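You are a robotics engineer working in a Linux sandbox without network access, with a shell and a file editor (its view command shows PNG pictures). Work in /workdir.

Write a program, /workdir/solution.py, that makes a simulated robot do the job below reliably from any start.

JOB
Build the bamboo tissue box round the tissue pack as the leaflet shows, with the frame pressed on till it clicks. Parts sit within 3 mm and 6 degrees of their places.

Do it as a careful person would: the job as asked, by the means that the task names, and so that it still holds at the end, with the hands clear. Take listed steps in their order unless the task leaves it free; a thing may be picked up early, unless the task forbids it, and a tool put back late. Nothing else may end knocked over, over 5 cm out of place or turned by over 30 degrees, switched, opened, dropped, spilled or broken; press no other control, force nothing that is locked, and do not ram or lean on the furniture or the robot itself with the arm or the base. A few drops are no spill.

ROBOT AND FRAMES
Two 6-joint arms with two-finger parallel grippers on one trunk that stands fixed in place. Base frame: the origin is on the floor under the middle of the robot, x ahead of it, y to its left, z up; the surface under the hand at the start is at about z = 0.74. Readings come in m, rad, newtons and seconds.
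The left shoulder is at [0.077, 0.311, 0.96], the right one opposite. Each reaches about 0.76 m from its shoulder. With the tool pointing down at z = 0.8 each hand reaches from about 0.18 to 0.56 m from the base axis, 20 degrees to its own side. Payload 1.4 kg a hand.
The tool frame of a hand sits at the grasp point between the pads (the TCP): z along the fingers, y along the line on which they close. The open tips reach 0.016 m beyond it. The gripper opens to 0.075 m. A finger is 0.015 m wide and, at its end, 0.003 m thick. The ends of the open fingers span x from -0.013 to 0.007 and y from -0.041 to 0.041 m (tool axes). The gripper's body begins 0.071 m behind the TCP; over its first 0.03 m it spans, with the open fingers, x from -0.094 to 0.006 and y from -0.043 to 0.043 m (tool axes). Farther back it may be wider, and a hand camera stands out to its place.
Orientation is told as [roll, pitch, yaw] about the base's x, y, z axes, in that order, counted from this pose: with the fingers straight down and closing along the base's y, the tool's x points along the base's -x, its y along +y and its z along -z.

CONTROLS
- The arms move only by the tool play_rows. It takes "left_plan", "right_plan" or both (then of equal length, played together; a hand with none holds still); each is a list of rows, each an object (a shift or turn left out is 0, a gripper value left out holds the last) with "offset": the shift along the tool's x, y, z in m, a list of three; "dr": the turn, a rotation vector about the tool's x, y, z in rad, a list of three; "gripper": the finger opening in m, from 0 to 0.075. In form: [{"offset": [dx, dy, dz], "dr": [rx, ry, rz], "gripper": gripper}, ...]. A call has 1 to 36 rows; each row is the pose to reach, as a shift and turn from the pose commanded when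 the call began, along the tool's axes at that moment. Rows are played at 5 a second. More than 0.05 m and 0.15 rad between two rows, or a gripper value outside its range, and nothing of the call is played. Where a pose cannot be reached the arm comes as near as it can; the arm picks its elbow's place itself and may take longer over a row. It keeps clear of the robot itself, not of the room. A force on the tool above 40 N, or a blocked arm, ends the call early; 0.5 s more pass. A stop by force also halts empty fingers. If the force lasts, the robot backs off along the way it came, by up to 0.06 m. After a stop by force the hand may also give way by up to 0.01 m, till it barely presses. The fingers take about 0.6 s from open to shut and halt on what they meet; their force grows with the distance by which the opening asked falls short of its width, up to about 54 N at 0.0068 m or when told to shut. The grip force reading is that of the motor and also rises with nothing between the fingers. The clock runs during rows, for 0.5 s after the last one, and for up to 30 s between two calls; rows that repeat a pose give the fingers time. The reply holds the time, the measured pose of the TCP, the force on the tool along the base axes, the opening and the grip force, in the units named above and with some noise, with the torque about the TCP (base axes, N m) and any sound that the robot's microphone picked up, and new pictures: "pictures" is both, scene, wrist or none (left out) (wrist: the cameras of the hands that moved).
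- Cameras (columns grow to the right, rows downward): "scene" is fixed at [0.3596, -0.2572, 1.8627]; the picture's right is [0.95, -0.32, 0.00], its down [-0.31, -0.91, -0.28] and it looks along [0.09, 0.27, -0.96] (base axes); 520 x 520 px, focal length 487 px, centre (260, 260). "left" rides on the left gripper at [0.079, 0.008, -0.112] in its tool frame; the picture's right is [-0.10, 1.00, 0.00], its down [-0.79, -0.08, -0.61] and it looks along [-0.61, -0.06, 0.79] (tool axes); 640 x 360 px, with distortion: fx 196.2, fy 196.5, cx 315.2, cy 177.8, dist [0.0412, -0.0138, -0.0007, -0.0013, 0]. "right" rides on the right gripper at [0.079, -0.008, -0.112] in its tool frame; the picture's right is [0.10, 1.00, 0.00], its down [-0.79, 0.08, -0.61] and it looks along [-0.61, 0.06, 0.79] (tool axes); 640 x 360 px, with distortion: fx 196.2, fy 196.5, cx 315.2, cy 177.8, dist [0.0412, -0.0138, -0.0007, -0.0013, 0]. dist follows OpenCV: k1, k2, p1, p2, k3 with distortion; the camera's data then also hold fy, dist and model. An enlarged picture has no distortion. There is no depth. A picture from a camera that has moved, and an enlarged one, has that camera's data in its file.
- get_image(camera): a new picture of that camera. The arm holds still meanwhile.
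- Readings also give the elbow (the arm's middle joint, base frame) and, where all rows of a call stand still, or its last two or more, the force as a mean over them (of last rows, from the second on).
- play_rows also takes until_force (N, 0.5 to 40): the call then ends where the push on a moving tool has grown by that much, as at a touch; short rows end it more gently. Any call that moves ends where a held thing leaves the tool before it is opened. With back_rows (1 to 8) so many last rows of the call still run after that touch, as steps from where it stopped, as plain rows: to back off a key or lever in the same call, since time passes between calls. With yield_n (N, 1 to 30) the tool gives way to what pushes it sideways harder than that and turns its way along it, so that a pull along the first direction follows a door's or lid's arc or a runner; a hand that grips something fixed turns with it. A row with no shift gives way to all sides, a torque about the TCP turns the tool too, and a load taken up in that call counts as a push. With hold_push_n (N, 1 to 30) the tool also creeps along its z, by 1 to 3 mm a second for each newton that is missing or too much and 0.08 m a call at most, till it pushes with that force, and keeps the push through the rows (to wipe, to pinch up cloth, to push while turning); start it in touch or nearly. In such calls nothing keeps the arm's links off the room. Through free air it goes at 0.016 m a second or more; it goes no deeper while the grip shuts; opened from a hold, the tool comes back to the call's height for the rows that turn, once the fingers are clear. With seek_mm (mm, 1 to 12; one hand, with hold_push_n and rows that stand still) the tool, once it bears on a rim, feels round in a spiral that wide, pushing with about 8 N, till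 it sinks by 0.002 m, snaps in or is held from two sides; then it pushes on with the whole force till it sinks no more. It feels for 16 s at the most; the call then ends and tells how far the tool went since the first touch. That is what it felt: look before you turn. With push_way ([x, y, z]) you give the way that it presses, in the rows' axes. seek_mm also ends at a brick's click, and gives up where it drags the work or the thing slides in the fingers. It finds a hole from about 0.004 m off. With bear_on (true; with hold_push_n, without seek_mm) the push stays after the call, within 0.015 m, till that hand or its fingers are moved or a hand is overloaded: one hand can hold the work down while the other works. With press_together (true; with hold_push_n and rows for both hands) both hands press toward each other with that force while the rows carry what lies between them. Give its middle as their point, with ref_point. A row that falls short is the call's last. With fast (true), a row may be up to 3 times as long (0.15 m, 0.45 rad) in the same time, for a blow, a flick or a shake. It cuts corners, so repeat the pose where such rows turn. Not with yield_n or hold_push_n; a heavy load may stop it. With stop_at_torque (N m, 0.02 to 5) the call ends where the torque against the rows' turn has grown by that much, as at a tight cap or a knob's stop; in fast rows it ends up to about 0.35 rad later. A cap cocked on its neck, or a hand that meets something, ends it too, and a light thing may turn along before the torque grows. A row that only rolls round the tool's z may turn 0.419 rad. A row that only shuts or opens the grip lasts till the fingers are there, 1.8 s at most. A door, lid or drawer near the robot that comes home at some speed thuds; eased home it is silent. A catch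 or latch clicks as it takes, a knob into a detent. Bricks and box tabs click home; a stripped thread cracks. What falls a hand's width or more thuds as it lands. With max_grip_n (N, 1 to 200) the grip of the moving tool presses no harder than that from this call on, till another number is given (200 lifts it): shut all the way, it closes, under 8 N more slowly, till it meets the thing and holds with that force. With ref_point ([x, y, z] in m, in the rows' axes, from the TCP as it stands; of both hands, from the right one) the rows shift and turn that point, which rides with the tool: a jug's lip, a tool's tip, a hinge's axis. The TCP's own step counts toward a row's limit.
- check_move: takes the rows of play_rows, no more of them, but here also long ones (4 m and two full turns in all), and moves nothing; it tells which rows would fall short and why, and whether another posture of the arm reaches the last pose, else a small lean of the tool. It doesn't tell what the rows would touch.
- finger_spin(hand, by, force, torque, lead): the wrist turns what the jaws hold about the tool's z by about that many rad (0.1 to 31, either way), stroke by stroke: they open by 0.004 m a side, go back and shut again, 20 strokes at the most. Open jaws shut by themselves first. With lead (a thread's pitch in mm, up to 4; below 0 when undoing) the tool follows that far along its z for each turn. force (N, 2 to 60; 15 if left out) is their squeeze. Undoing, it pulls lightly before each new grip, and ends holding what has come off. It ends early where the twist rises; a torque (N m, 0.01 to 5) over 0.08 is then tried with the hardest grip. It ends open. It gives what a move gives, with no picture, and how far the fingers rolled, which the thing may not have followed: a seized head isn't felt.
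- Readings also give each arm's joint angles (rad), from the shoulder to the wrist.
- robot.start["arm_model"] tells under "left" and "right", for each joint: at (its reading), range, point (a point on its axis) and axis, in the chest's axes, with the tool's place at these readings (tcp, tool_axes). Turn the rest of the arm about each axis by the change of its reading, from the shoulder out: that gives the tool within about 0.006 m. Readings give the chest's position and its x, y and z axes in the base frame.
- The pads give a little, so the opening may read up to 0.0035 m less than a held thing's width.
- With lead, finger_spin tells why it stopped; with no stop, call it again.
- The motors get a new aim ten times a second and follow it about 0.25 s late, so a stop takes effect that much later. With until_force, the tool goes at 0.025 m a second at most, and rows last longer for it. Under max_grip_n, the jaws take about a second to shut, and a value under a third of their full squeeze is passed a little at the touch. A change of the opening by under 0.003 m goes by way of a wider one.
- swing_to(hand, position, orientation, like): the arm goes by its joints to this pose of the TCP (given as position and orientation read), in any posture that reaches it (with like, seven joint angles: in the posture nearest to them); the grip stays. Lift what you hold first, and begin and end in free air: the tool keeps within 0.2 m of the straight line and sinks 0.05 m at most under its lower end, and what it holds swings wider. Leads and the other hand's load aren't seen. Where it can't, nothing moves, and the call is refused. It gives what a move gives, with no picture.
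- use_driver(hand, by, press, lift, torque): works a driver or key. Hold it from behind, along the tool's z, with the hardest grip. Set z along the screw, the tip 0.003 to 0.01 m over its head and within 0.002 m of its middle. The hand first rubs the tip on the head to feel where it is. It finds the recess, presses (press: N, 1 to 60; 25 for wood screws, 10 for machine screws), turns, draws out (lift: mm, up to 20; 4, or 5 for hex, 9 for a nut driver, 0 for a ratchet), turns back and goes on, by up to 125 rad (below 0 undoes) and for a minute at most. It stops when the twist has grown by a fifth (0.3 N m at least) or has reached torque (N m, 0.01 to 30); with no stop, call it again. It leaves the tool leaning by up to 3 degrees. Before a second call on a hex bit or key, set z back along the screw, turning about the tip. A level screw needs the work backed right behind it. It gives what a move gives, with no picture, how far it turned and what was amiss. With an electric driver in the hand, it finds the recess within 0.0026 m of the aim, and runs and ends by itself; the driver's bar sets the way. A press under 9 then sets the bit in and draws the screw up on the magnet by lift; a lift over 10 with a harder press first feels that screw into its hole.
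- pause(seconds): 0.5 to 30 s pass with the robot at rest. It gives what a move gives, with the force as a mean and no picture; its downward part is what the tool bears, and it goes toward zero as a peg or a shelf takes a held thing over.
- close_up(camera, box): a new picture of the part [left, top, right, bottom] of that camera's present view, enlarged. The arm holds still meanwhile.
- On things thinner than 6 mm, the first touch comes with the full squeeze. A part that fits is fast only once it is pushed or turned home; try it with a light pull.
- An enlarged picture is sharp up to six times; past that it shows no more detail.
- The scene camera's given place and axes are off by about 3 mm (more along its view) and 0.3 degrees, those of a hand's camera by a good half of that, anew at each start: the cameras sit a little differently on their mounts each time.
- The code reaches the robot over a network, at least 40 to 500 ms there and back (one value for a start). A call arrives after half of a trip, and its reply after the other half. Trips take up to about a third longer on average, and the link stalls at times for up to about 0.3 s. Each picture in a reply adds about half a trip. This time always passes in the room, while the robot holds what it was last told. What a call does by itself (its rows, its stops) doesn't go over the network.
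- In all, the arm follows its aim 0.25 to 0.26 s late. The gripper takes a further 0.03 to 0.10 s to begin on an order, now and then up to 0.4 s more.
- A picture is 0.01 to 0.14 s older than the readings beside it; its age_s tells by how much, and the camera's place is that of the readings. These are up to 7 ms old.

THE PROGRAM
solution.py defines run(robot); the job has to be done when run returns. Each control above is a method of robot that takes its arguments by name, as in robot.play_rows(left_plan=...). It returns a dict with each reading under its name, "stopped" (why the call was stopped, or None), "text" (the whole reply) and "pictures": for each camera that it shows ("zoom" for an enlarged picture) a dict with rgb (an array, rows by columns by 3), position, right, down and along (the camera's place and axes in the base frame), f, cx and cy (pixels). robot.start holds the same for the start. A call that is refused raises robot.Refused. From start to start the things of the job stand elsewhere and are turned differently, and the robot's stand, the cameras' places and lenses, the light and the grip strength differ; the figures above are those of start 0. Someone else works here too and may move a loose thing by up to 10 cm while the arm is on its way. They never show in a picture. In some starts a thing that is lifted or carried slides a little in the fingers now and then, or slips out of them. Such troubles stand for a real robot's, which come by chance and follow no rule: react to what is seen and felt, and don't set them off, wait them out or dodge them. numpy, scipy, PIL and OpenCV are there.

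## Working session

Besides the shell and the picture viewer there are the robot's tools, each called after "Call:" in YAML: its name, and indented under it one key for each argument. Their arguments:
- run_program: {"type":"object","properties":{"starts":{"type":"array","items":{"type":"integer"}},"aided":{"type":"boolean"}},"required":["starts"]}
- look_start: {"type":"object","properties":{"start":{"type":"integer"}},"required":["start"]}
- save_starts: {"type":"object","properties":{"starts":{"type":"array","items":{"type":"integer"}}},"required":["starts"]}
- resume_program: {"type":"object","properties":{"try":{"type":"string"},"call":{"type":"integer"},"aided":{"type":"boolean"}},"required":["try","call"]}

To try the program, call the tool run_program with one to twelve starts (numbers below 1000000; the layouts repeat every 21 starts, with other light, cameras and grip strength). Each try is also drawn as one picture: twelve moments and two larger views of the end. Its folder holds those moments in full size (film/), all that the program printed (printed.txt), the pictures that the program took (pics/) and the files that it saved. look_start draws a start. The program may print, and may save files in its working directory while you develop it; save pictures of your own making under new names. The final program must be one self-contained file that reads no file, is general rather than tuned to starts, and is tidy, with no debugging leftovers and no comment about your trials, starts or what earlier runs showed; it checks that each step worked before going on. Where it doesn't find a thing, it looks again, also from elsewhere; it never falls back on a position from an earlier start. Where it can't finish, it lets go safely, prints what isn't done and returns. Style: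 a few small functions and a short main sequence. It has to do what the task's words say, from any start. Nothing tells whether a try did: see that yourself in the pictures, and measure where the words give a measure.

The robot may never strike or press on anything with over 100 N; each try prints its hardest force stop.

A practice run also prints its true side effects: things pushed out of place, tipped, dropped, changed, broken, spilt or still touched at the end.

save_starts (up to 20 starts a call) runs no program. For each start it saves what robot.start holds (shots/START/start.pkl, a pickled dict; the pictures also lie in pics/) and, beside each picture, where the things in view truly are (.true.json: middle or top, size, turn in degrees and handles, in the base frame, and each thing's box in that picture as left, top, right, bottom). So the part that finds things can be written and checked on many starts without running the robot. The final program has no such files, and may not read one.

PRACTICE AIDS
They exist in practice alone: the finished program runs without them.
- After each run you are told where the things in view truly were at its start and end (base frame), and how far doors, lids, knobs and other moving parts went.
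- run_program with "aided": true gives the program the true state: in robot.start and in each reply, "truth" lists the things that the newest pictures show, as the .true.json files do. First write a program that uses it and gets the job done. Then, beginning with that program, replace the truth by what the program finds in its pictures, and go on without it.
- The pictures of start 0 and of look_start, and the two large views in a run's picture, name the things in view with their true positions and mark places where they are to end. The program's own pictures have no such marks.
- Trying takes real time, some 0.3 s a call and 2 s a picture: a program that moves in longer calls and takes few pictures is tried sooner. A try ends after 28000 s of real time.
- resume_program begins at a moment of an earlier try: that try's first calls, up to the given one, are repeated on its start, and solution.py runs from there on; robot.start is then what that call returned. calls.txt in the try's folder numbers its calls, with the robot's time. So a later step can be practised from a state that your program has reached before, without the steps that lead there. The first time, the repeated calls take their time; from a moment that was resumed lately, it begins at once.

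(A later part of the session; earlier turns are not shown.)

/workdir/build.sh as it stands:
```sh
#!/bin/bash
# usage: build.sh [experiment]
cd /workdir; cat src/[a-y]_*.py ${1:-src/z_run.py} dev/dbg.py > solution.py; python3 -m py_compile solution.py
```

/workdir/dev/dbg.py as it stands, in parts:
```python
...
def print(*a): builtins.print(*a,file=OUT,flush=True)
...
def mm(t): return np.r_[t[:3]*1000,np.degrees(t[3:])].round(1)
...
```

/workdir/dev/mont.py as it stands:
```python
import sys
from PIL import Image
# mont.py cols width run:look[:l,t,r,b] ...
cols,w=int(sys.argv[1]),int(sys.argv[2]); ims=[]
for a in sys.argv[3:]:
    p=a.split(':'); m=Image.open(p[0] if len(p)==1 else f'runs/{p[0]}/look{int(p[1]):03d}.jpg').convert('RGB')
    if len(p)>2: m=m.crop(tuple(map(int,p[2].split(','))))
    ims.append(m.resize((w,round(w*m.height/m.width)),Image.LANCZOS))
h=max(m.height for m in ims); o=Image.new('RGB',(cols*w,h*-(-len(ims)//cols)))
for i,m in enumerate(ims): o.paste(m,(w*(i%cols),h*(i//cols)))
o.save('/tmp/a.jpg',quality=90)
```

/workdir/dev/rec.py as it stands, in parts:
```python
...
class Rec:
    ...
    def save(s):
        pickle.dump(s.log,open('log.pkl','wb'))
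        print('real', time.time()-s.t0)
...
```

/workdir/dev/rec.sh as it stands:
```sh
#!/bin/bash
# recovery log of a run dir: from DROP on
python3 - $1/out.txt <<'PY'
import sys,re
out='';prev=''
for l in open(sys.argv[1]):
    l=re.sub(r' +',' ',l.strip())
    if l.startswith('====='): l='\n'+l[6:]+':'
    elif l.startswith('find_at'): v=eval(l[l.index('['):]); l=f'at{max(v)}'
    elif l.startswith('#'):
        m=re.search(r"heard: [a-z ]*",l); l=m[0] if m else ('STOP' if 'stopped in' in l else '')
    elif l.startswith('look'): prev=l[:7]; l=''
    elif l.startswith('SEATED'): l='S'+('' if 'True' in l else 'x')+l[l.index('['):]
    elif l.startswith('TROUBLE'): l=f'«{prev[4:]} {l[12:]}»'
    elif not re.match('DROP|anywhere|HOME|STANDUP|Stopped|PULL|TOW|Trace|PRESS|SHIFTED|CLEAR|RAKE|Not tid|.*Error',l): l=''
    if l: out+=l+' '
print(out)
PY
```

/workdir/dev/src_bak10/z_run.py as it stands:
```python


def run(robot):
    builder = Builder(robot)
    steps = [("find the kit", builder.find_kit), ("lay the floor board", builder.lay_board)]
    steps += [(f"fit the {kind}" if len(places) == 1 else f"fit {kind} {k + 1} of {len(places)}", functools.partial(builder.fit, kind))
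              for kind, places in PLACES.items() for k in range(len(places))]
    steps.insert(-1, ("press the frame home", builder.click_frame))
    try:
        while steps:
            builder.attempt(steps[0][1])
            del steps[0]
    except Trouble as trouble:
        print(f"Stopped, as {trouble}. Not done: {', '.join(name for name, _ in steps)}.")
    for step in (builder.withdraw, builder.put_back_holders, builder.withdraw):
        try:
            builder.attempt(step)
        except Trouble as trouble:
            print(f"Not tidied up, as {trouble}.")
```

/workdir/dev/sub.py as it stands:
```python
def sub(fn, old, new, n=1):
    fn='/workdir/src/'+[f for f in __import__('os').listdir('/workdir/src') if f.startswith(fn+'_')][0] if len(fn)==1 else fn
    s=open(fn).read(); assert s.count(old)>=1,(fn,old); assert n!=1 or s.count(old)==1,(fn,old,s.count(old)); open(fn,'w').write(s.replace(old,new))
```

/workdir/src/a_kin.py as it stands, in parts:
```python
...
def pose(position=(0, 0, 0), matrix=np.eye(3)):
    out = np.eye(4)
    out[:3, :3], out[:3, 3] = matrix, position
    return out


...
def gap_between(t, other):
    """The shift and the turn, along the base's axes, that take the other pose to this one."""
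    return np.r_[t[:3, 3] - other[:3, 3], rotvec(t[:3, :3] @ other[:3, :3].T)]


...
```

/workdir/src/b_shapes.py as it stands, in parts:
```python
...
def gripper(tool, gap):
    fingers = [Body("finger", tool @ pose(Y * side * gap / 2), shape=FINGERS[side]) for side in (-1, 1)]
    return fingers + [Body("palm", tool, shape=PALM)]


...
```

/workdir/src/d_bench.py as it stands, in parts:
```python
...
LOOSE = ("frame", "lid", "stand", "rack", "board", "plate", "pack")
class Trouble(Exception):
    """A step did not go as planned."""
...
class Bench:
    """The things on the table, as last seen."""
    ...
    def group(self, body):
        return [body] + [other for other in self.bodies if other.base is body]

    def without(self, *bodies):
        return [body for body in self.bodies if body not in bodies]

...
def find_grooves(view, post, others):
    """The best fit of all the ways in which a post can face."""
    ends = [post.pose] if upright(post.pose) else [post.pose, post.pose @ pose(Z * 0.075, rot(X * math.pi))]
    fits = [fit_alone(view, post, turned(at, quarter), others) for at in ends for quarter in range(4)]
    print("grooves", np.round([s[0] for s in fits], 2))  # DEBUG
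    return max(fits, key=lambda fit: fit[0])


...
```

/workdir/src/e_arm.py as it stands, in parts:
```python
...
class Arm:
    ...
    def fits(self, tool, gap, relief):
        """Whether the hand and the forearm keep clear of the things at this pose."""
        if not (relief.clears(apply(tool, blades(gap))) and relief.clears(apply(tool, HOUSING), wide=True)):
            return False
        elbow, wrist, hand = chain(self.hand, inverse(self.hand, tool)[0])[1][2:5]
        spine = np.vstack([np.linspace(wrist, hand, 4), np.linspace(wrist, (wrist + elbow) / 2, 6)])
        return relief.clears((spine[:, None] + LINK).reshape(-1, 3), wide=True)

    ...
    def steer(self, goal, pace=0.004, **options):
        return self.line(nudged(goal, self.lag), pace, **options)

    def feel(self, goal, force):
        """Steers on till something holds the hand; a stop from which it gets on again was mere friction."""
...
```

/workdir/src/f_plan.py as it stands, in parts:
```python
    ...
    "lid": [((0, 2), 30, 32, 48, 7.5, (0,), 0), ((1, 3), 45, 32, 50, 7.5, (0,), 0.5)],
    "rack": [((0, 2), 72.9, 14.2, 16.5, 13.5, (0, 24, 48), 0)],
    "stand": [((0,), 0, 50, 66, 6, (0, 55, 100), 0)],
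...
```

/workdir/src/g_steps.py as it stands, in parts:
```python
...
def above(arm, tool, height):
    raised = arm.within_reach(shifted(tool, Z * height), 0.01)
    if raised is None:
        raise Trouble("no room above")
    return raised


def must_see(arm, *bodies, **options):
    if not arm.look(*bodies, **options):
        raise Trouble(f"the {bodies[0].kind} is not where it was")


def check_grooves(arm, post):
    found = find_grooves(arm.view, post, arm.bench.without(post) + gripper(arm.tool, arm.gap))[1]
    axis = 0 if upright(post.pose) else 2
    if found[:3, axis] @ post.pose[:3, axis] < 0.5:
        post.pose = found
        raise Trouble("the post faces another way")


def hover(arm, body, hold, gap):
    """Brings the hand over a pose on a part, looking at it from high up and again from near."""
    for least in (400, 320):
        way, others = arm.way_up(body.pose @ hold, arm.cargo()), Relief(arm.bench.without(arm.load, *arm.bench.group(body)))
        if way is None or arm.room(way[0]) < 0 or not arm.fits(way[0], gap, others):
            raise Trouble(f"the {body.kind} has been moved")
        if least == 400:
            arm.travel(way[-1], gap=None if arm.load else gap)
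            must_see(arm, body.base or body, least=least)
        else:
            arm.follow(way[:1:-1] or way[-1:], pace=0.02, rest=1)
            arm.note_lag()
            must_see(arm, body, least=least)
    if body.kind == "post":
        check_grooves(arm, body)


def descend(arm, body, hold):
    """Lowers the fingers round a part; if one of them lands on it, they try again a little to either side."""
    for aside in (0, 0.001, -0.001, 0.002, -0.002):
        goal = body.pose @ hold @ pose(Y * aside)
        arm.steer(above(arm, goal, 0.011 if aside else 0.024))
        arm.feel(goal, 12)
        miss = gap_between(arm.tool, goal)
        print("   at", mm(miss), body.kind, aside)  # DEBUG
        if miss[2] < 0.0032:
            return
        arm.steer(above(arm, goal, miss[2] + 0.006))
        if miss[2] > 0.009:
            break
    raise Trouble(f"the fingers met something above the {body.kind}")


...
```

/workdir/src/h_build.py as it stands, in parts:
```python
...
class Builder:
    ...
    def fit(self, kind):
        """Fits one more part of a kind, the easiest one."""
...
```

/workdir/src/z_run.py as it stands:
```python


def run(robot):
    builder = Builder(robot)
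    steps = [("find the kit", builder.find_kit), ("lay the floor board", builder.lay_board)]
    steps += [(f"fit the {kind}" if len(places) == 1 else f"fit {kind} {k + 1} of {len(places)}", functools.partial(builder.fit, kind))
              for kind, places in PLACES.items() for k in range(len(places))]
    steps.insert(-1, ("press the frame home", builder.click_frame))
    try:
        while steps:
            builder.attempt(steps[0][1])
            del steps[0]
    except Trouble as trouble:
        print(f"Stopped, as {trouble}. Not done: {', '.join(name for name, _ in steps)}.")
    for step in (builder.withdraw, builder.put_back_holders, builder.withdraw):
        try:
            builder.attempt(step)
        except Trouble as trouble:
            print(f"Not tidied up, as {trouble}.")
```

```bash
cd /workdir && python3 - <<'E'
import glob,re,numpy as np,collections
m=[];o=[]
for f in sorted(glob.glob('runs/02[3-6]*/out.txt')+glob.glob('runs/03*/out.txt')):
    prev=''
    for l in open(f):
        if l.startswith('grooves'):
            v=np.array(l[9:-2].split(),float)
            if len(v)==4:
                if prev.startswith('  look'): m.append((float(round(v[0]-v[1:].max(),2)),f.split('/')[1][4:],prev.split()[0][4:]))
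                else: o.append((float(round(np.sort(v)[-1]-np.sort(v)[-2],2)),f.split('/')[1]))
        prev=l
m.sort(); print(len(m),m[:14],np.percentile([x[0] for x in m],[5,25,50,75]))
o.sort(); print(len(o),o[:14],np.percentile([x[0] for x in o],[5,25,50,75]))
E
python3 dev/mont.py 2 700 031_start120:43 031_start120:45; sed -n '/    def survey/,/^class Relief/p' src/d_bench.py
```

```text
283 [(-0.07, 'start39', '048'), (-0.02, 'start120', '045'), (0.0, 'start120', '043'), (0.0, 'start120', '053'), (0.01, 'start40', '046'), (0.01, 'start57', '033'), (0.01, 'start57', '042'), (0.01, 'start57', '048'), (0.02, 'start107', '043'), (0.02, 'start149', '043'), (0.02, 'start34', '029'), (0.02, 'start44', '043'), (0.03, 'start101', '028'), (0.03, 'start102', '038')] [0.03 0.04 0.05 0.06]
296 [(0.01, '023_start37'), (0.03, '023_start37'), (0.03, '024_start51'), (0.03, '024_start54'), (0.03, '025_start33'), (0.03, '025_start33'), (0.03, '026_start107'), (0.03, '026_start107'), (0.03, '026_start108'), (0.03, '030_start113'), (0.03, '030_start116'), (0.03, '030_start117'), (0.03, '031_start117'), (0.03, '031_start149')] [0.04 0.05 0.06 0.07]
    def survey(self, camera, kinds):
        """Finds those of these things that are not yet known or have been moved; gives the kinds still missing."""
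        view = camera.overview()
        colours, sought, missing = plan_view(view), [], []
        blank_out(view, colours, [body for body in self.bodies if (body.base or body).kind not in kinds and body.pose[2, 3] < TABLE + 0.02])
        for kind in kinds:
            known = self.all(kind)
            if not known:
                sought.append(as_packed(kind, flat(0.5, 0, TABLE)))
            else:
                group = self.group(known[0])
                support, poses = fit_group(view, group, self.without(*group), 0.003, 0.03)
                print("still", kind, round(support, 2), mm(gap_between(poses[0], group[0].pose)))  # DEBUG
                if support > (0.75 if len(group) == 1 else 0.6) and norm(gap_between(poses[0], group[0].pose)[:3]) < 0.005:
                    blank_out(view, colours, group)
                else:
                    sought.append(group)
        for group in sought:
            near = self.search(camera, view, colours, group)
            if near is None:
                missing.append(group[0].kind)
                continue
            blank_out(view, colours, group)
            if group[0] not in self.bodies:
                self.bodies += group
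                for post in [body for body in group if body.kind == "post"]:
                    post.pose = find_grooves(near, post, self.without(post))[1]
        return missing


def blank_out(view, colours, bodies):
    for body in bodies:
        for solid in body.solids():
            paint(colours, cells(shadow(view, solid)), (0, 0, 0, 1))


def fit_alone(view, body, at, others):
    """Fits a part to a picture from this pose; gives the share of its edges found, and its pose."""
    guess = Body(body.kind, at)
    fit = Fit(view, [guess] + others, [Freedom([guess], at, slack(body))])
    return fit.support(guess), fit.pose_of(guess)


def find_grooves(view, post, others):
    """The best fit of all the ways in which a post can face."""
    ends = [post.pose] if upright(post.pose) else [post.pose, post.pose @ pose(Z * 0.075, rot(X * math.pi))]
    fits = [fit_alone(view, post, turned(at, quarter), others) for at in ends for quarter in range(4)]
    print("grooves", np.round([s[0] for s in fits], 2))  # DEBUG
    return max(fits, key=lambda fit: fit[0])


# ---------------------------------------------------------------- parts that have fallen


def landed(kind, at, way, others):
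    """Where a part lies once it has come down along this line on its nearest face, far enough to be borne under its middle."""
    axes, box, heights = np.vstack([at[:3, :3].T, -at[:3, :3].T]), hull_points(kind), Relief(others).narrow
    lean = np.cross(axes[axes[:, 2].argmax()], Z)
    level = rot(lean * math.asin(norm(lean)) / (norm(lean) + 1e-9)) @ at[:3, :3]
    at = pose(apply(at, box.mean(axis=0)) - level @ box.mean(axis=0), level)
    levels = apply(at, box)[:, 2]
    underside = box[levels < levels.min() + 1e-4]
    for height in np.linspace(TABLE + 0.12, TABLE, 121):
        trial = shifted(at, way / way[2] * (height - levels.min()))
        borne = underside[heights[tuple(cells(apply(trial, underside)).T)] > height - 0.0005]
        if len(borne) and (np.abs(borne.mean(axis=0) - underside.mean(axis=0)) < np.ptp(underside, axis=0) / 4 + 1e-6).all():
            break
    return trial


def aligned(view, bodies):
    """Corrects a picture's camera by the bodies in it; gives copies of them, moved to where it shows them."""
    groups = [[body] + [other for other in bodies if other.base is body] for body in bodies if not body.base]
    freedoms = [Freedom(group, group[0].pose, (0.0015, 0.0015, 0, 0, 0, 0.015)) for group in groups]
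    fit = Fit(view, bodies, [Freedom(bodies, np.eye(4), (0.005, 0.005, 0.008, 0, 0, 0))] + freedoms)
    back = inv(fit.motions()[0])
    view.camera = back @ view.camera
    return [Body(body.kind, back @ fit.pose_of(body)) for body in bodies]


def clues(view, changes, bodies, colour):
    """What is new in a picture and not due to the bodies: edges, as cosine and sine of their doubled angle, and patches of a colour."""
    down, right = np.gradient(view.tint, axis=(0, 1))
    edges = ((right + 1j * down) ** 2).sum(axis=2)
    edges *= changes * cv2.dilate(view.colours[..., colour], np.ones((3, 3))) / (np.abs(edges) + 0.002)
    edges = np.dstack([edges.real, edges.imag])
    for pixel in view.project(Outline(view, bodies).points):
        cv2.circle(edges, pixel.round().astype(int), 3, (0, 0), -1)
    edges, colours = cv2.pyrDown(edges), cv2.pyrDown(view.colours)
    pixels = 2 * np.indices(edges.shape[:2])[::-1].reshape(2, -1).T
    due = cast(view.camera[:3, 3], view.rays(pixels), bodies)[1].reshape(edges.shape[:2])
    return edges[..., 0], edges[..., 1], colours[..., colour] * np.where(due == colour, 1, 1.6).astype(np.float32) - 1


def templates(view, body):
    """What a body adds to each kind of clue, about the pixel of its middle."""
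    outline, middle = Outline(view, [body]), view.project(body.points().mean(axis=0))
    half = int(np.abs(view.project(body.points()) - middle).max() / 2) + 2
    edges, patch = np.zeros((2 * half + 1,) * 2, np.complex64), np.zeros((2 * half + 1,) * 2, np.float32)
    offsets = ((view.project(outline.points) - middle) / 2).round().astype(int) + half
    np.add.at(edges, tuple(offsets.T[::-1]), (outline.normals @ (1, 1j)) ** 2 * outline.weights)
    for solid in body.solids():
        paint(patch, ((view.project(solid) - middle) / 2).round()[:, ::-1] + half, 1)
    return edges.real, edges.imag, patch * float(outline.weights.sum() / patch.sum() / 2)


def likely_falls(camera, kind, centre, others):
    """For each way in which a part may be turned, how well it explains a picture of this place at best, and in which pose."""
    view = camera.picture(centre + 0.24 * np.array([X, -X, Y, -Y]))
    images = clues(view, camera.changes(view), aligned(view, others), SHAPES[kind].colour)
    eye, middle = view.camera[:3, 3], np.vstack(SHAPES[kind].corners).mean(axis=0)
    for lean, yaw in itertools.product((0, math.pi / 2) if kind == "post" else (0,), np.arange(48) * math.pi / 48):
        turn = rot(Z * yaw) @ rot(X * lean)
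        kernels = templates(view, Body(kind, pose(centre - turn @ middle, turn)))
        score = sum(cv2.filter2D(image, -1, kernel, borderType=cv2.BORDER_CONSTANT) for image, kernel in zip(images, kernels))
        _, peak, _, pixel = cv2.minMaxLoc(score)
        ray = view.rays(2 * np.array([pixel]))[0]
        yield peak, pose(eye + ray * (centre[2] - eye[2]) / ray[2] - turn @ middle, turn)


def find_at(camera, body, poses, others):
    """Tells whether a fallen part lies at one of these poses, and if so puts it there."""
    view = camera.picture(np.vstack([Body(body.kind, at).points() for at in poses]))
    others = aligned(view, others)
    fits = [(*fit_alone(view, body, at, others), at) for at in poses]
    print("   find_at", body.kind, [(round(float(s), 2), round(float(norm((found - at)[:3, 3]) * 1000))) for s, found, at in fits])  # DEBUG
    fits = [(support, at) for support, found, at in fits if support > 0.75 and norm((found - at)[:2, 3]) < 0.01]
    if fits:
        body.pose = max(fits, key=lambda fit: fit[0])[1]
    return bool(fits)


def find_anywhere(camera, body, others):
    """Looks all over the table for a fallen part, and closely at the likeliest places; tells whether it was found."""
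    matches, tried, guess, best = [], [], Body(body.kind, body.pose, fallen=True), 0.64
    for centre in np.array(list(itertools.product((0.36, 0.66), (-0.36, 0, 0.36), (TABLE + 0.03,)))):
        matches += likely_falls(camera, body.kind, centre, others)
    for _, at in sorted(matches, key=lambda match: -match[0]):
        if len(tried) < 5 and best < 0.85 and all(norm(gap_between(at, other) / (0.02, 0.02, 1, 1, 1, 1.6)) > 1 for other in tried):
            tried.append(at)
            view = camera.picture(Body(body.kind, at).points())
            around = aligned(view, others)
            sight = apply(at, hull_points(body.kind)).mean(axis=0) - view.camera[:3, 3]
            support, guess.pose = fit_alone(view, guess, landed(body.kind, at, sight, around), around)
            if body.kind == "post":
                support, guess.pose = find_grooves(view, guess, around)
            print("   anywhere", body.kind, round(_, 1), round(support, 2), guess.pose[:3, 3] * 1000, upright(guess.pose))  # DEBUG
            if support > best:
                best, body.pose = support, landed(body.kind, guess.pose, sight, around)
    return best > 0.64
```

View /tmp/a.jpg

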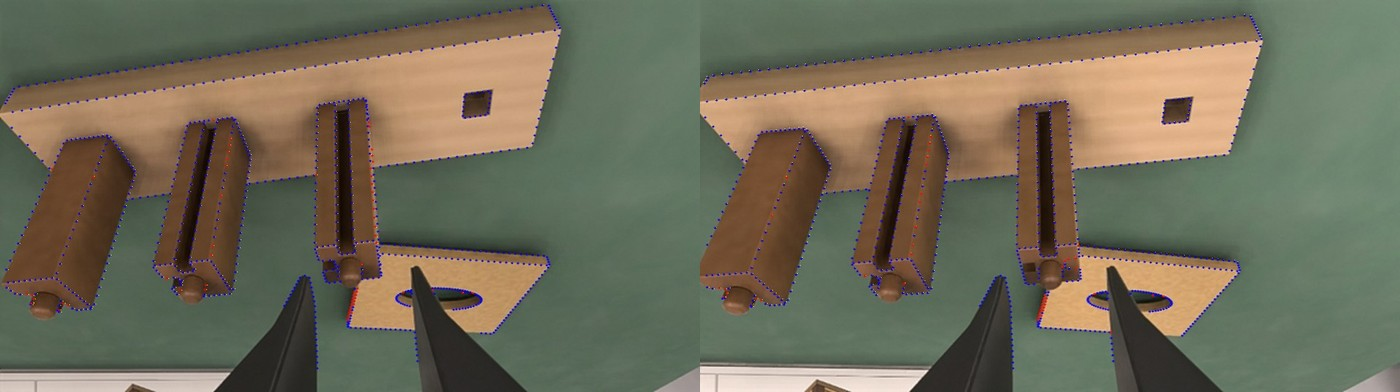

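```bash
cd /workdir && cat > /tmp/e4.py <<'E'
exec(open('dev/sub.py').read())
sub('d','''def find_grooves(view, post, others):
    """The best fit of all the ways in which a post can face."""''','''def find_grooves(view, post, others, trust=0.0):
    """The best fit of all the ways in which a post can face; the way assumed so far starts with this much trust."""''')
sub('d','''    return max(fits, key=lambda fit: fit[0])


# ---''','''    return max(fits, key=lambda fit: fit[0] + trust * (fit is fits[0]))


# ---''')
sub('g','''arm.bench.without(post) + gripper(arm.tool, arm.gap))[1]''','''arm.bench.without(post) + gripper(arm.tool, arm.gap), 0.02)[1]''')
sub('g','''    for least in (400, 320):
        way, others =''','''    for least in (400, 320):
        before = body.pose
        way, others =''')
sub('g','''            must_see(arm, body, least=least)
    if body.kind == "post":''','''            must_see(arm, body, least=least)
    if norm(gap_between(body.pose, before)[:2]) > 0.01:
        raise Trouble(f"the {body.kind} has been moved")
    if body.kind == "post":''')
sub('g','''    for aside in (0, 0.001, -0.001, 0.002, -0.002):
        goal = body.pose @ hold @ pose(Y * aside)
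        arm.steer(above(arm, goal, 0.011 if aside else 0.024))
        arm.feel(goal, 12)
        miss = gap_between(arm.tool, goal)
        print("   at", mm(miss), body.kind, aside)  # DEBUG
        if miss[2] < 0.0032:
            return
''','''    strays = []
    for aside in (0, 0, 0.0012, -0.0012, 0.0022, -0.0022, 0):
        goal = body.pose @ hold @ pose(Y * (aside - np.mean(strays or 0)))
        arm.steer(above(arm, goal, 0.016 if strays else 0.024))
        arm.feel(goal, 12)
        miss = gap_between(arm.tool, goal)
        strays.append(miss[:3] @ goal[:3, 1])
        print("   at", mm(miss), body.kind, round((inv(body.pose @ hold) @ arm.tool)[1, 3] * 1000, 1), aside)  # DEBUG
        if miss[2] < 0.0032:
            return
''')
sub('f','72.9, 14.2, 16.5,','72.9, 14.2, 17.1,')
E
python3 /tmp/e4.py; grep -n -A4 "^def gap_between" src/a_kin.py; dev/rec.sh runs/031_start137 | grep "short\|frame" | cut -c1-500; grep -A22 "===== frame" runs/031_start137/out.txt | grep -v wide | tail -5 | cut -c1-200;  awk '/===== frame/{c=1} /===== lid/{exit} c' runs/031_start137/out.txt | grep -v wide | tail -22 | cut -c1-200
```

```text
49:def gap_between(t, other):
50-    """The shift and the turn, along the base's axes, that take the other pose to this one."""
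51-    return np.r_[t[:3, 3] - other[:3, 3], rotvec(t[:3, :3] @ other[:3, :3].T)]
52-
53-
short: STOP «057 short slipped out» at(0.06, 4) at(0.61, 1) at(0.93, 7) 
short: SHIFTED short S[ 0. 0.4 -0.1 0.1 0.2 -0.2] 
short: S[-0.5 -0. -0.4 0.1 -0. 0.1] 
frame: S[-0.7 -0.4 1.5 -0. -0. 0.2] PRESS 0 0.0495 heard: snap 
    #423 t729.8 play_ r n25  [0.2693, 0.0374, 0.884] F [0.2, 0.7, 0.1] gap 0.0202 56.1 
  look091 r tool [ 0.1 -0.9 -0.9 -0.3 -0.1  0. ] | board 0.41/1 [-0.1  0.5 -0.  -0.  -0.   0.3] | frame 0.93/209 [ 0.3  0.1  0.1  0.1 -0.1  0.1]
    #426 t733.9 play_ r n5  [0.2698, 0.0382, 0.8654] F [0.0, 0.4, 0.5] gap 0.0202 55.9 
  look092 r tool [-0.2  0.1  0.7  0.1  0.1  0. ] | board 0.46/2 [ 0.4  0.   0.   0.   0.  -0. ] | frame 0.97/200 [ 0.3  0.2  0.1  0.1 -0.1  0.1]
    #429 t737.1 play_ r n1  [0.2691, 0.0385, 0.8625] F [-0.1, -0.5, -1.0] gap 0.0202 56.4 
  look091 r tool [ 0.1 -0.9 -0.9 -0.3 -0.1  0. ] | board 0.41/1 [-0.1  0.5 -0.  -0.  -0.   0.3] | frame 0.93/209 [ 0.3  0.1  0.1  0.1 -0.1  0.1]
    #426 t733.9 play_ r n5  [0.2698, 0.0382, 0.8654] F [0.0, 0.4, 0.5] gap 0.0202 55.9 
  look092 r tool [-0.2  0.1  0.7  0.1  0.1  0. ] | board 0.46/2 [ 0.4  0.   0.   0.   0.  -0. ] | frame 0.97/200 [ 0.3  0.2  0.1  0.1 -0.1  0.1]
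    #429 t737.1 play_ r n1  [0.2691, 0.0385, 0.8625] F [-0.1, -0.5, -1.0] gap 0.0202 56.4 
   tried [-1.4  0.9 -0. ] grip [ 0.2 -0.1  0.6 -0.  -0.1 -0.1]
    #430 t738.1 play_ r n2  [0.2691, 0.0389, 0.8546] F [0.6, 0.4, 0.7] gap 0.0202 56.3 
   down 3 top 3.1 off [0. 0. 0.] [-1.1  1.2  2.7  0.3  0.   0. ] [0.6 0.4 0.7]
    #431 t739.2 play_ r n2 {'until_force': 15} [0.2695, 0.0387, 0.8497] F [-0.1, 0.1, 1.3] gap 0.0203 56.4 
   down -2 top -1.8 off [0. 0. 0.] [-0.9  0.8 -2.2  0.3 -0.1  0. ] [-0.1  0.1  1.3]
    #432 t740.2 play_ r n1  [0.2699, 0.0383, 0.8493] F [0.7, -0.2, 1.1] gap 0.0365 0.0 
    #433 t741.5 play_ r n3  [0.2704, 0.0381, 0.8777] F [-0.6, 0.0, -1.7] gap 0.0365 0.2 
  look093 r tool [ 0.5 -0.4 -0.6 -0.  -0.1 -0. ] | board 0.62/7 [-0.1  0.3 -0.   0.   0.  -0.1] | frame 0.95/209 [-0.3 -0.4  1.5 -0.  -0.   0.1]
SEATED frame True [-0.7 -0.4  1.5 -0.  -0.   0.2]
PRESS 0 0.0495
    #436 t750.6 play_ r n32  [0.0095, -0.5809, 0.9699] F [0.4, -2.4, 0.2] gap 0.0365 0.1 
    #437 t758.3 play_ l n34  [0.275, 0.045, 0.8888] F [-1.1, -0.3, -0.3] gap 0.0 43.0 
  look094 l tool [-0.2  0.6 -1.5 -0.2 -0.1 -0. ] | board 0.96/52 [ 0.1 -0.5  0.  -0.  -0.   0.1]
    #440 t761.1 play_ l n2  [0.2748, 0.043, 0.8906] F [-1.1, 1.4, -0.5] gap 0.0 43.2 
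  look095 l tool [ 0.8  0.8 -0.5 -0.1 -0.2  0.2] | frame 0.93/213 [-0.3 -0.9 -0.  -0.  -0.   0.2]
    #443 t764.9 play_ l n7  [0.2735, 0.0414, 0.8651] F [-1.3, 2.5, 0.6] gap 0.0 43.0 
    #444 t768.0 play_ l n12  [0.2738, 0.0439, 0.8565] F [-5.1, -1.8, 25.5] gap 0.0 42.9 ['heard: snap']
    #445 t769.0 play_ l n2  [0.2725, 0.0416, 0.8809] F [0.9, -0.3, -1.2] gap 0.0 42.4 
```

```bash
cd /workdir && for f in runs/0*/out.txt; do if ! grep -q "^DROP" $f; then grep -H -B2 "slipped out" $f | grep -v "^--" | grep "stopped in\|slipped" | sed 's/.*runs\///; s/\/out.txt//; s/the commanded pose.*//; s/ play_ / /; s/F \[[^]]*\]//' | cut -c1-150; fi; done; ls -d runs/0* | wc -l; grep -l "===== lid" runs/0*/out.txt | wc -l; echo; grep -h "^SHIFTED" runs/02[346]*/out.txt runs/03*/out.txt | sort | uniq -c
```

```text
017_start21-    #97 t259.7 l n36  [0.6312, 0.1585, 0.914]  gap 0.0399 0.0 ['stopped in row 7 (left hand): the held thing left the tool; 
017_start21:TROUBLE the pack slipped out
017_start23:TROUBLE the plate slipped out
017_start36:TROUBLE the board slipped out
017_start36:TROUBLE the board slipped out
018_start21-    #66 t180.2 l n35  [0.5142, 0.042, 0.9145]  gap 0.0 37.0 ['stopped in row 9 (left hand): the held thing left the tool; 
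018_start21:TROUBLE the board slipped out
018_start23-    #64 t168.4 r n25  [0.4556, -0.0414, 0.918]  gap 0.0 45.3 ['stopped in row 9 (right hand): the held thing left the tool; 
018_start23:TROUBLE the board slipped out
019_start21-    #125 t299.0 l n33  [0.4265, 0.3762, 0.9201]  gap 0.0386 0.0 ['heard: thud', 'stopped in row 10 (left hand): the held thing left the to
019_start21:TROUBLE the pack slipped out
019_start55-    #437 t1015.8 l n31  [0.6313, 0.4788, 0.8915]  gap 0.0 34.9 ['stopped in row 9 (left hand): the held thing left the tool; 
019_start55:TROUBLE the lid slipped out
023_start22-    #96 t221.9 l n31  [0.3013, -0.013, 0.8569]  gap 0.0001 37.4 ['heard: thud', 'stopped in row 30 (left hand): the held thing left the to
023_start22:TROUBLE the board slipped out
023_start31-    #61 t164.3 l n21  [0.2918, -0.0052, 0.7898]  gap 0.0 37.0 ['stopped in row 21 (left hand): the held thing left the tool; 
023_start31:TROUBLE the board slipped out
023_start42-    #149 t349.7 l n23  [0.43, 0.225, 0.9489]  gap 0.0 41.4 ['heard: thud', 'stopped in row 10 (left hand): the held thing left the tool; 
023_start42:TROUBLE the post slipped out
023_start46-    #443 t785.9 r n26  [0.4476, -0.2575, 0.9]  gap 0.0001 42.4 ['heard: thud', 'stopped in row 10 (right hand): the held thing left the to
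023_start46:TROUBLE the frame slipped out
023_start71-    #129 t336.1 l n29  [0.3015, 0.0101, 0.8911]  gap 0.0 42.1 ['heard: thud', 'stopped in row 27 (left hand): the held thing left the tool
023_start71:TROUBLE the board slipped out
026_start102-    #61 t156.2 l n17  [0.3952, 0.0389, 0.9176]  gap 0.0 40.3 ['heard: thud', 'stopped in row 10 (left hand): the held thing left the tool
026_start102:TROUBLE the board slipped out
026_start110-    #63 t148.7 l n20  [0.4519, 0.0998, 0.9139]  gap 0.0 43.5 ['stopped in row 9 (left hand): the held thing left the tool; 
026_start110:TROUBLE the board slipped out
030_start113-    #287 t574.3 r n17  [0.3755, -0.1618, 0.8879]  gap 0.0 42.0 ['stopped in row 9 (right hand): the held thing left the tool; 
030_start113:TROUBLE the plate slipped out
030_start119-    #216 t452.9 l n25  [0.5126, 0.202, 0.9025]  gap 0.0 43.2 ['heard: thud', 'stopped in row 11 (left hand): the held thing left the tool
030_start119:TROUBLE the plate slipped out
031_start137-    #266 t461.9 r n21  [0.4505, -0.0598, 0.9578]  gap 0.0 40.6 ['stopped in row 9 (right hand): the held thing left the tool; 
031_start137:TROUBLE the short slipped out
031_start140-    #62 t121.0 r n21  [0.2965, 0.0106, 0.7858]  gap 0.0 44.8 ['heard: thud', 'stopped in row 21 (right hand): the held thing left the too
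031_start140:TROUBLE the board slipped out
139
64

      2 SHIFTED board
      2 SHIFTED frame
      5 SHIFTED lid
      5 SHIFTED long
     10 SHIFTED pack
      1 SHIFTED post
     12 SHIFTED rack
      1 SHIFTED short
```

```bash
cd /workdir && cat src/z_run.py > dev/e16.py && cat >> dev/e16.py <<'E'

_search=Bench.search; BLIND={}
def search(self,camera,view,colours,group):
    if isinstance(camera,Overhead) and group[0].kind==BLIND['kind'] and BLIND['n']<2:
        BLIND['n']+=1; print('BLIND',BLIND); return None
    r=_search(self,camera,view,colours,group)
    if not isinstance(camera,Overhead):
        BLIND['v']+=1; Image.fromarray(view.rgb).save(f"lookout{BLIND['v']}.jpg"); print('LOOKOUT',camera.hand,group[0].kind,r is not None,group[0].pose[:2,3]*1000)
    return r
Bench.search=search
_run0=run
def run(robot):
    k=int(robot.start['pictures']['scene']['rgb'].astype(np.int64).sum())%7
    BLIND.update(kind=list(LOOSE)[k],n=0,v=0); _run0(robot)
E
./build.sh dev/e16.py; sed -n '1,/^    def survey/p' src/d_bench.py
```

```text
# ---------------------------------------------------------------- what lies where on the table

NEAR_CORNER, FAR_CORNER = np.array([0.1, -0.76]), np.array([0.96, 0.76])
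CELL = 0.002
GRID = tuple(((FAR_CORNER - NEAR_CORNER) / CELL).round().astype(int))
SLACK = {"post": (0.3, 0.3, 0, 5, 5, 25), "short": (1.5, 0.5, 0, 20, 0, 5), "long": (1.5, 0.5, 0, 20, 0, 5)}
FALLEN = (7, 7, 7, 80, 80, 80)
PANELS = ("short", "long")
LOOSE = ("frame", "lid", "stand", "rack", "board", "plate", "pack")


class Trouble(Exception):
    """A step did not go as planned."""


def cells(points):
    return np.clip(((points[..., :2] - NEAR_CORNER) / CELL).round().astype(int), 0, np.array(GRID) - 1)


def paint(image, indices, value):
    cv2.fillConvexPoly(image, cv2.convexHull(indices[:, ::-1].astype(np.int32)), value)


def grown(image, width):
    size = 2 * round(width / CELL) + 1
    return cv2.dilate(image, cv2.getStructuringElement(cv2.MORPH_ELLIPSE, (size, size)))


def slack(body):
    """How far a body may lie from where it was last seen: shifts and turns along its own axes."""
    return np.array(FALLEN if body.fallen else SLACK.get(body.kind, (1.2, 1.2, 0, 0, 0, 12))) / 1000


def levelled(at, height=TABLE):
    return flat(*at[:2, 3], height, yaw_of(at))


def as_packed(kind, at):
    """A thing as it comes with the kit, with the parts that stand in it."""
    body = Body(kind, at)
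    if kind == "stand":
        return [body] + [Body("post", at @ flat(x / 1000, 0, 0.018), body) for x in STAND_PLACES]
    if kind == "rack":
        kinds = ("short", "short", "long", "long")
        return [body] + [Body(k, at @ flat(0, y / 1000, 0.006), body) for k, y in zip(kinds, RACK_PLACES)]
    return [body]


def moved_to(group, at):
    motion = at @ inv(group[0].pose)
    return [Body(body.kind, motion @ body.pose) for body in group]


def shadow(view, points):
    """Where the camera sees these points against the table."""
    eye = view.camera[:3, 3]
    return eye + (points - eye) * (TABLE - eye[2]) / (points[:, 2:] - eye[2])


def plan_view(view):
    """The picture's colours, laid out on the table's grid."""
    spots = np.dstack([*(np.indices(GRID) * CELL + NEAR_CORNER[:, None, None]), np.full(GRID, TABLE)])
    pixels = view.project(spots)
    return sample(view.colours, pixels) * view.inside(pixels, 0)[..., None].astype(np.float32)


def likely_poses(view, colours, group, count=3):
    """The poses at which the group's silhouette best matches the plan view."""
    start, half = group[0].pose, 80
    contrast = np.maximum(colours[..., WOOD], colours[..., WHITE] * (len(group) > 1)) - colours[..., GREEN]
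    if group[0].shape.colour == WHITE:
        contrast = colours[..., WHITE] - colours[..., GREEN]
    found = []
    for yaw in np.arange(-12, 12) * math.pi / 24:
        at = pose(start[:3, 3], rot(Z * yaw) @ start[:3, :3])
        inner = np.zeros((2 * half + 1,) * 2, np.float32)
        for body in moved_to(group, at):
            for solid in body.solids():
                paint(inner, ((shadow(view, solid) - at[:3, 3])[:, :2] / CELL).round() + half, 1)
        rim = grown(inner, 0.008) - inner
        score = cv2.filter2D(contrast, -1, inner / inner.sum() - rim / rim.sum(), borderType=cv2.BORDER_CONSTANT)
        for _ in range(count):
            cell = np.array(np.unravel_index(score.argmax(), GRID))
            found.append((score.max(), pose((*(cell * CELL + NEAR_CORNER), at[2, 3]), at[:3, :3])))
            cv2.circle(score, (int(cell[1]), int(cell[0])), 25, -9, -1)
    best = []
    for score, at in sorted(found, key=lambda pair: -pair[0]):
        if score > 0.6 and len(best) < count and all(norm(at[:3, 3] - other[:3, 3]) > 0.04 for other in best):
            best.append(at)
    return best


def box_round(pixels, size, least, aspect=1.0):
    """A part of a picture that holds these pixels, to be enlarged."""
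    low, high = np.clip(pixels.min(axis=0), 0, size), np.clip(pixels.max(axis=0), 0, size)
    extent = np.minimum(max(least, *((high - low) * (1, aspect))) / np.array([1, aspect]), size)
    corner = np.clip((low + high - extent) / 2, 0, size - extent)
    return [int(v) for v in (*corner, *(corner + extent))]


def fit_group(view, group, others, shift, turn):
    """Fits a thing and what stands in it to a picture; gives the share of its edges found, and its parts' poses."""
    middle = pose(group[0].pose[:3, 3])
    scale = Freedom(group, middle, np.r_[0.006 * (middle - view.camera)[:3, 3], 0, 0, 0][:, None])
    whole = Freedom(group, middle, (shift, shift, 0, 0, 0, turn))
    fit = Fit(view, group + others, [scale, whole] + [Freedom([body], body.pose, slack(body)) for body in group[1:]])
    return fit.support(*group), [inv(fit.motions()[0]) @ fit.pose_of(body) for body in group]


class Relief:
    """The heights of some bodies over the table's grid, with a narrow and with a wide margin round them."""

    def __init__(self, bodies):
        heights = np.full(GRID, TABLE, np.float32)
        for solid in sorted((solid for body in bodies for solid in body.solids()), key=lambda s: s[:, 2].max()):
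            paint(heights, cells(solid), float(solid[:, 2].max()))
        self.narrow, self.wide = grown(heights, 0.002), grown(heights, 0.008) + 0.005

    def clears(self, points, wide=False):
        rows, columns = cells(points).T
        return bool((points[:, 2] > (self.wide if wide else self.narrow)[rows, columns]).all())


class Overhead:
    """The fixed camera."""

    def __init__(self, robot):
        self.robot, self.view, self.first = robot, None, None

    def overview(self):
        self.view = View(self.robot.get_image(camera="scene")["pictures"]["scene"])
        self.first = self.first or self.view
        return self.view

    def changes(self, view):
        """For each pixel of a close-up, whether anything has changed about there since the first picture."""
        change = cv2.dilate(ramp(norm(self.view.tint - self.first.tint, axis=2), 0.12, 0.25), np.ones((5, 5)))
        pixels = np.indices(view.size[::-1])[::-1].reshape(2, -1).T
        return sample(change, self.view.project(view.camera[:3, 3] + view.rays(pixels)).reshape(*view.size[::-1], 2))

    def picture(self, points):
        pixels = self.view.project(points)
        box = box_round(np.vstack([pixels - 8, pixels + 8]), self.view.size, max(88, 0.2 * self.view.f))
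        return View(self.robot.close_up(camera="scene", box=box)["pictures"]["zoom"])


class Bench:
    """The things on the table, as last seen."""

    def __init__(self):
        self.bodies = []

    def all(self, *kinds):
        return [body for body in self.bodies if body.kind in kinds]

    def group(self, body):
        return [body] + [other for other in self.bodies if other.base is body]

    def without(self, *bodies):
        return [body for body in self.bodies if body not in bodies]

    def shift(self, body, at):
        motion = at @ inv(body.pose)
        for member in self.group(body):
            member.pose = motion @ member.pose

    def drop(self, body):
        """Takes a part to have fallen straight down on what lies under it."""
        body.pose, body.base, body.fallen = landed(body.kind, body.pose, Z, self.without(body)), None, True

    def rest(self, body, sight):
        """Moves a fallen part along the line of sight to where it would rest, if it was seen about there."""
        at = landed(body.kind, body.pose, sight, self.without(body))
        if np.abs(Body(body.kind, at).points() - body.points()).max() < 0.0045:
            body.pose, body.fallen = at, at[2, 3] > TABLE + 0.001 or not upright(at)

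    def search(self, camera, view, colours, group):
        """Looks for a group all over the table; gives the close-up in which it was found, or None."""
        others, known, kind, trials = self.without(*group), group[0] in self.bodies, group[0].kind, []
        quarters, halves = (0, 1) if kind in ("rack", "board") else (0,), (0, 2) if kind == "rack" and not known else (0,)
        for at in likely_poses(view, colours, moved_to(group, levelled(group[0].pose))):
            trials += [fit_group(view, moved_to(group, turned(at, k)), others, 0.006, 0.08) for k in quarters]
            if max(support for support, _ in trials) > 0.8:
                break
        for rough, (at, *_) in sorted(trials, key=lambda trial: -trial[0])[:2]:
            near = camera.picture(np.vstack([body.points() for body in moved_to(group, at)]))
            fits = [fit_group(near, moved_to(group, turned(at, k)), others, 0.003, 0.04) for k in halves]
            support, poses = max(fits, key=lambda trial: trial[0])
            print("search", kind, np.round([t[0] for t in trials], 2), np.round([t[0] for t in fits], 2))  # DEBUG
            if support + max(0, rough - 0.8) > 0.68:
                for body, at in zip(group, [guessed.pose for guessed in moved_to(group, poses[0])] if known else poses):
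                    body.pose = at
                return near
        return None

    def survey(self, camera, kinds):
```

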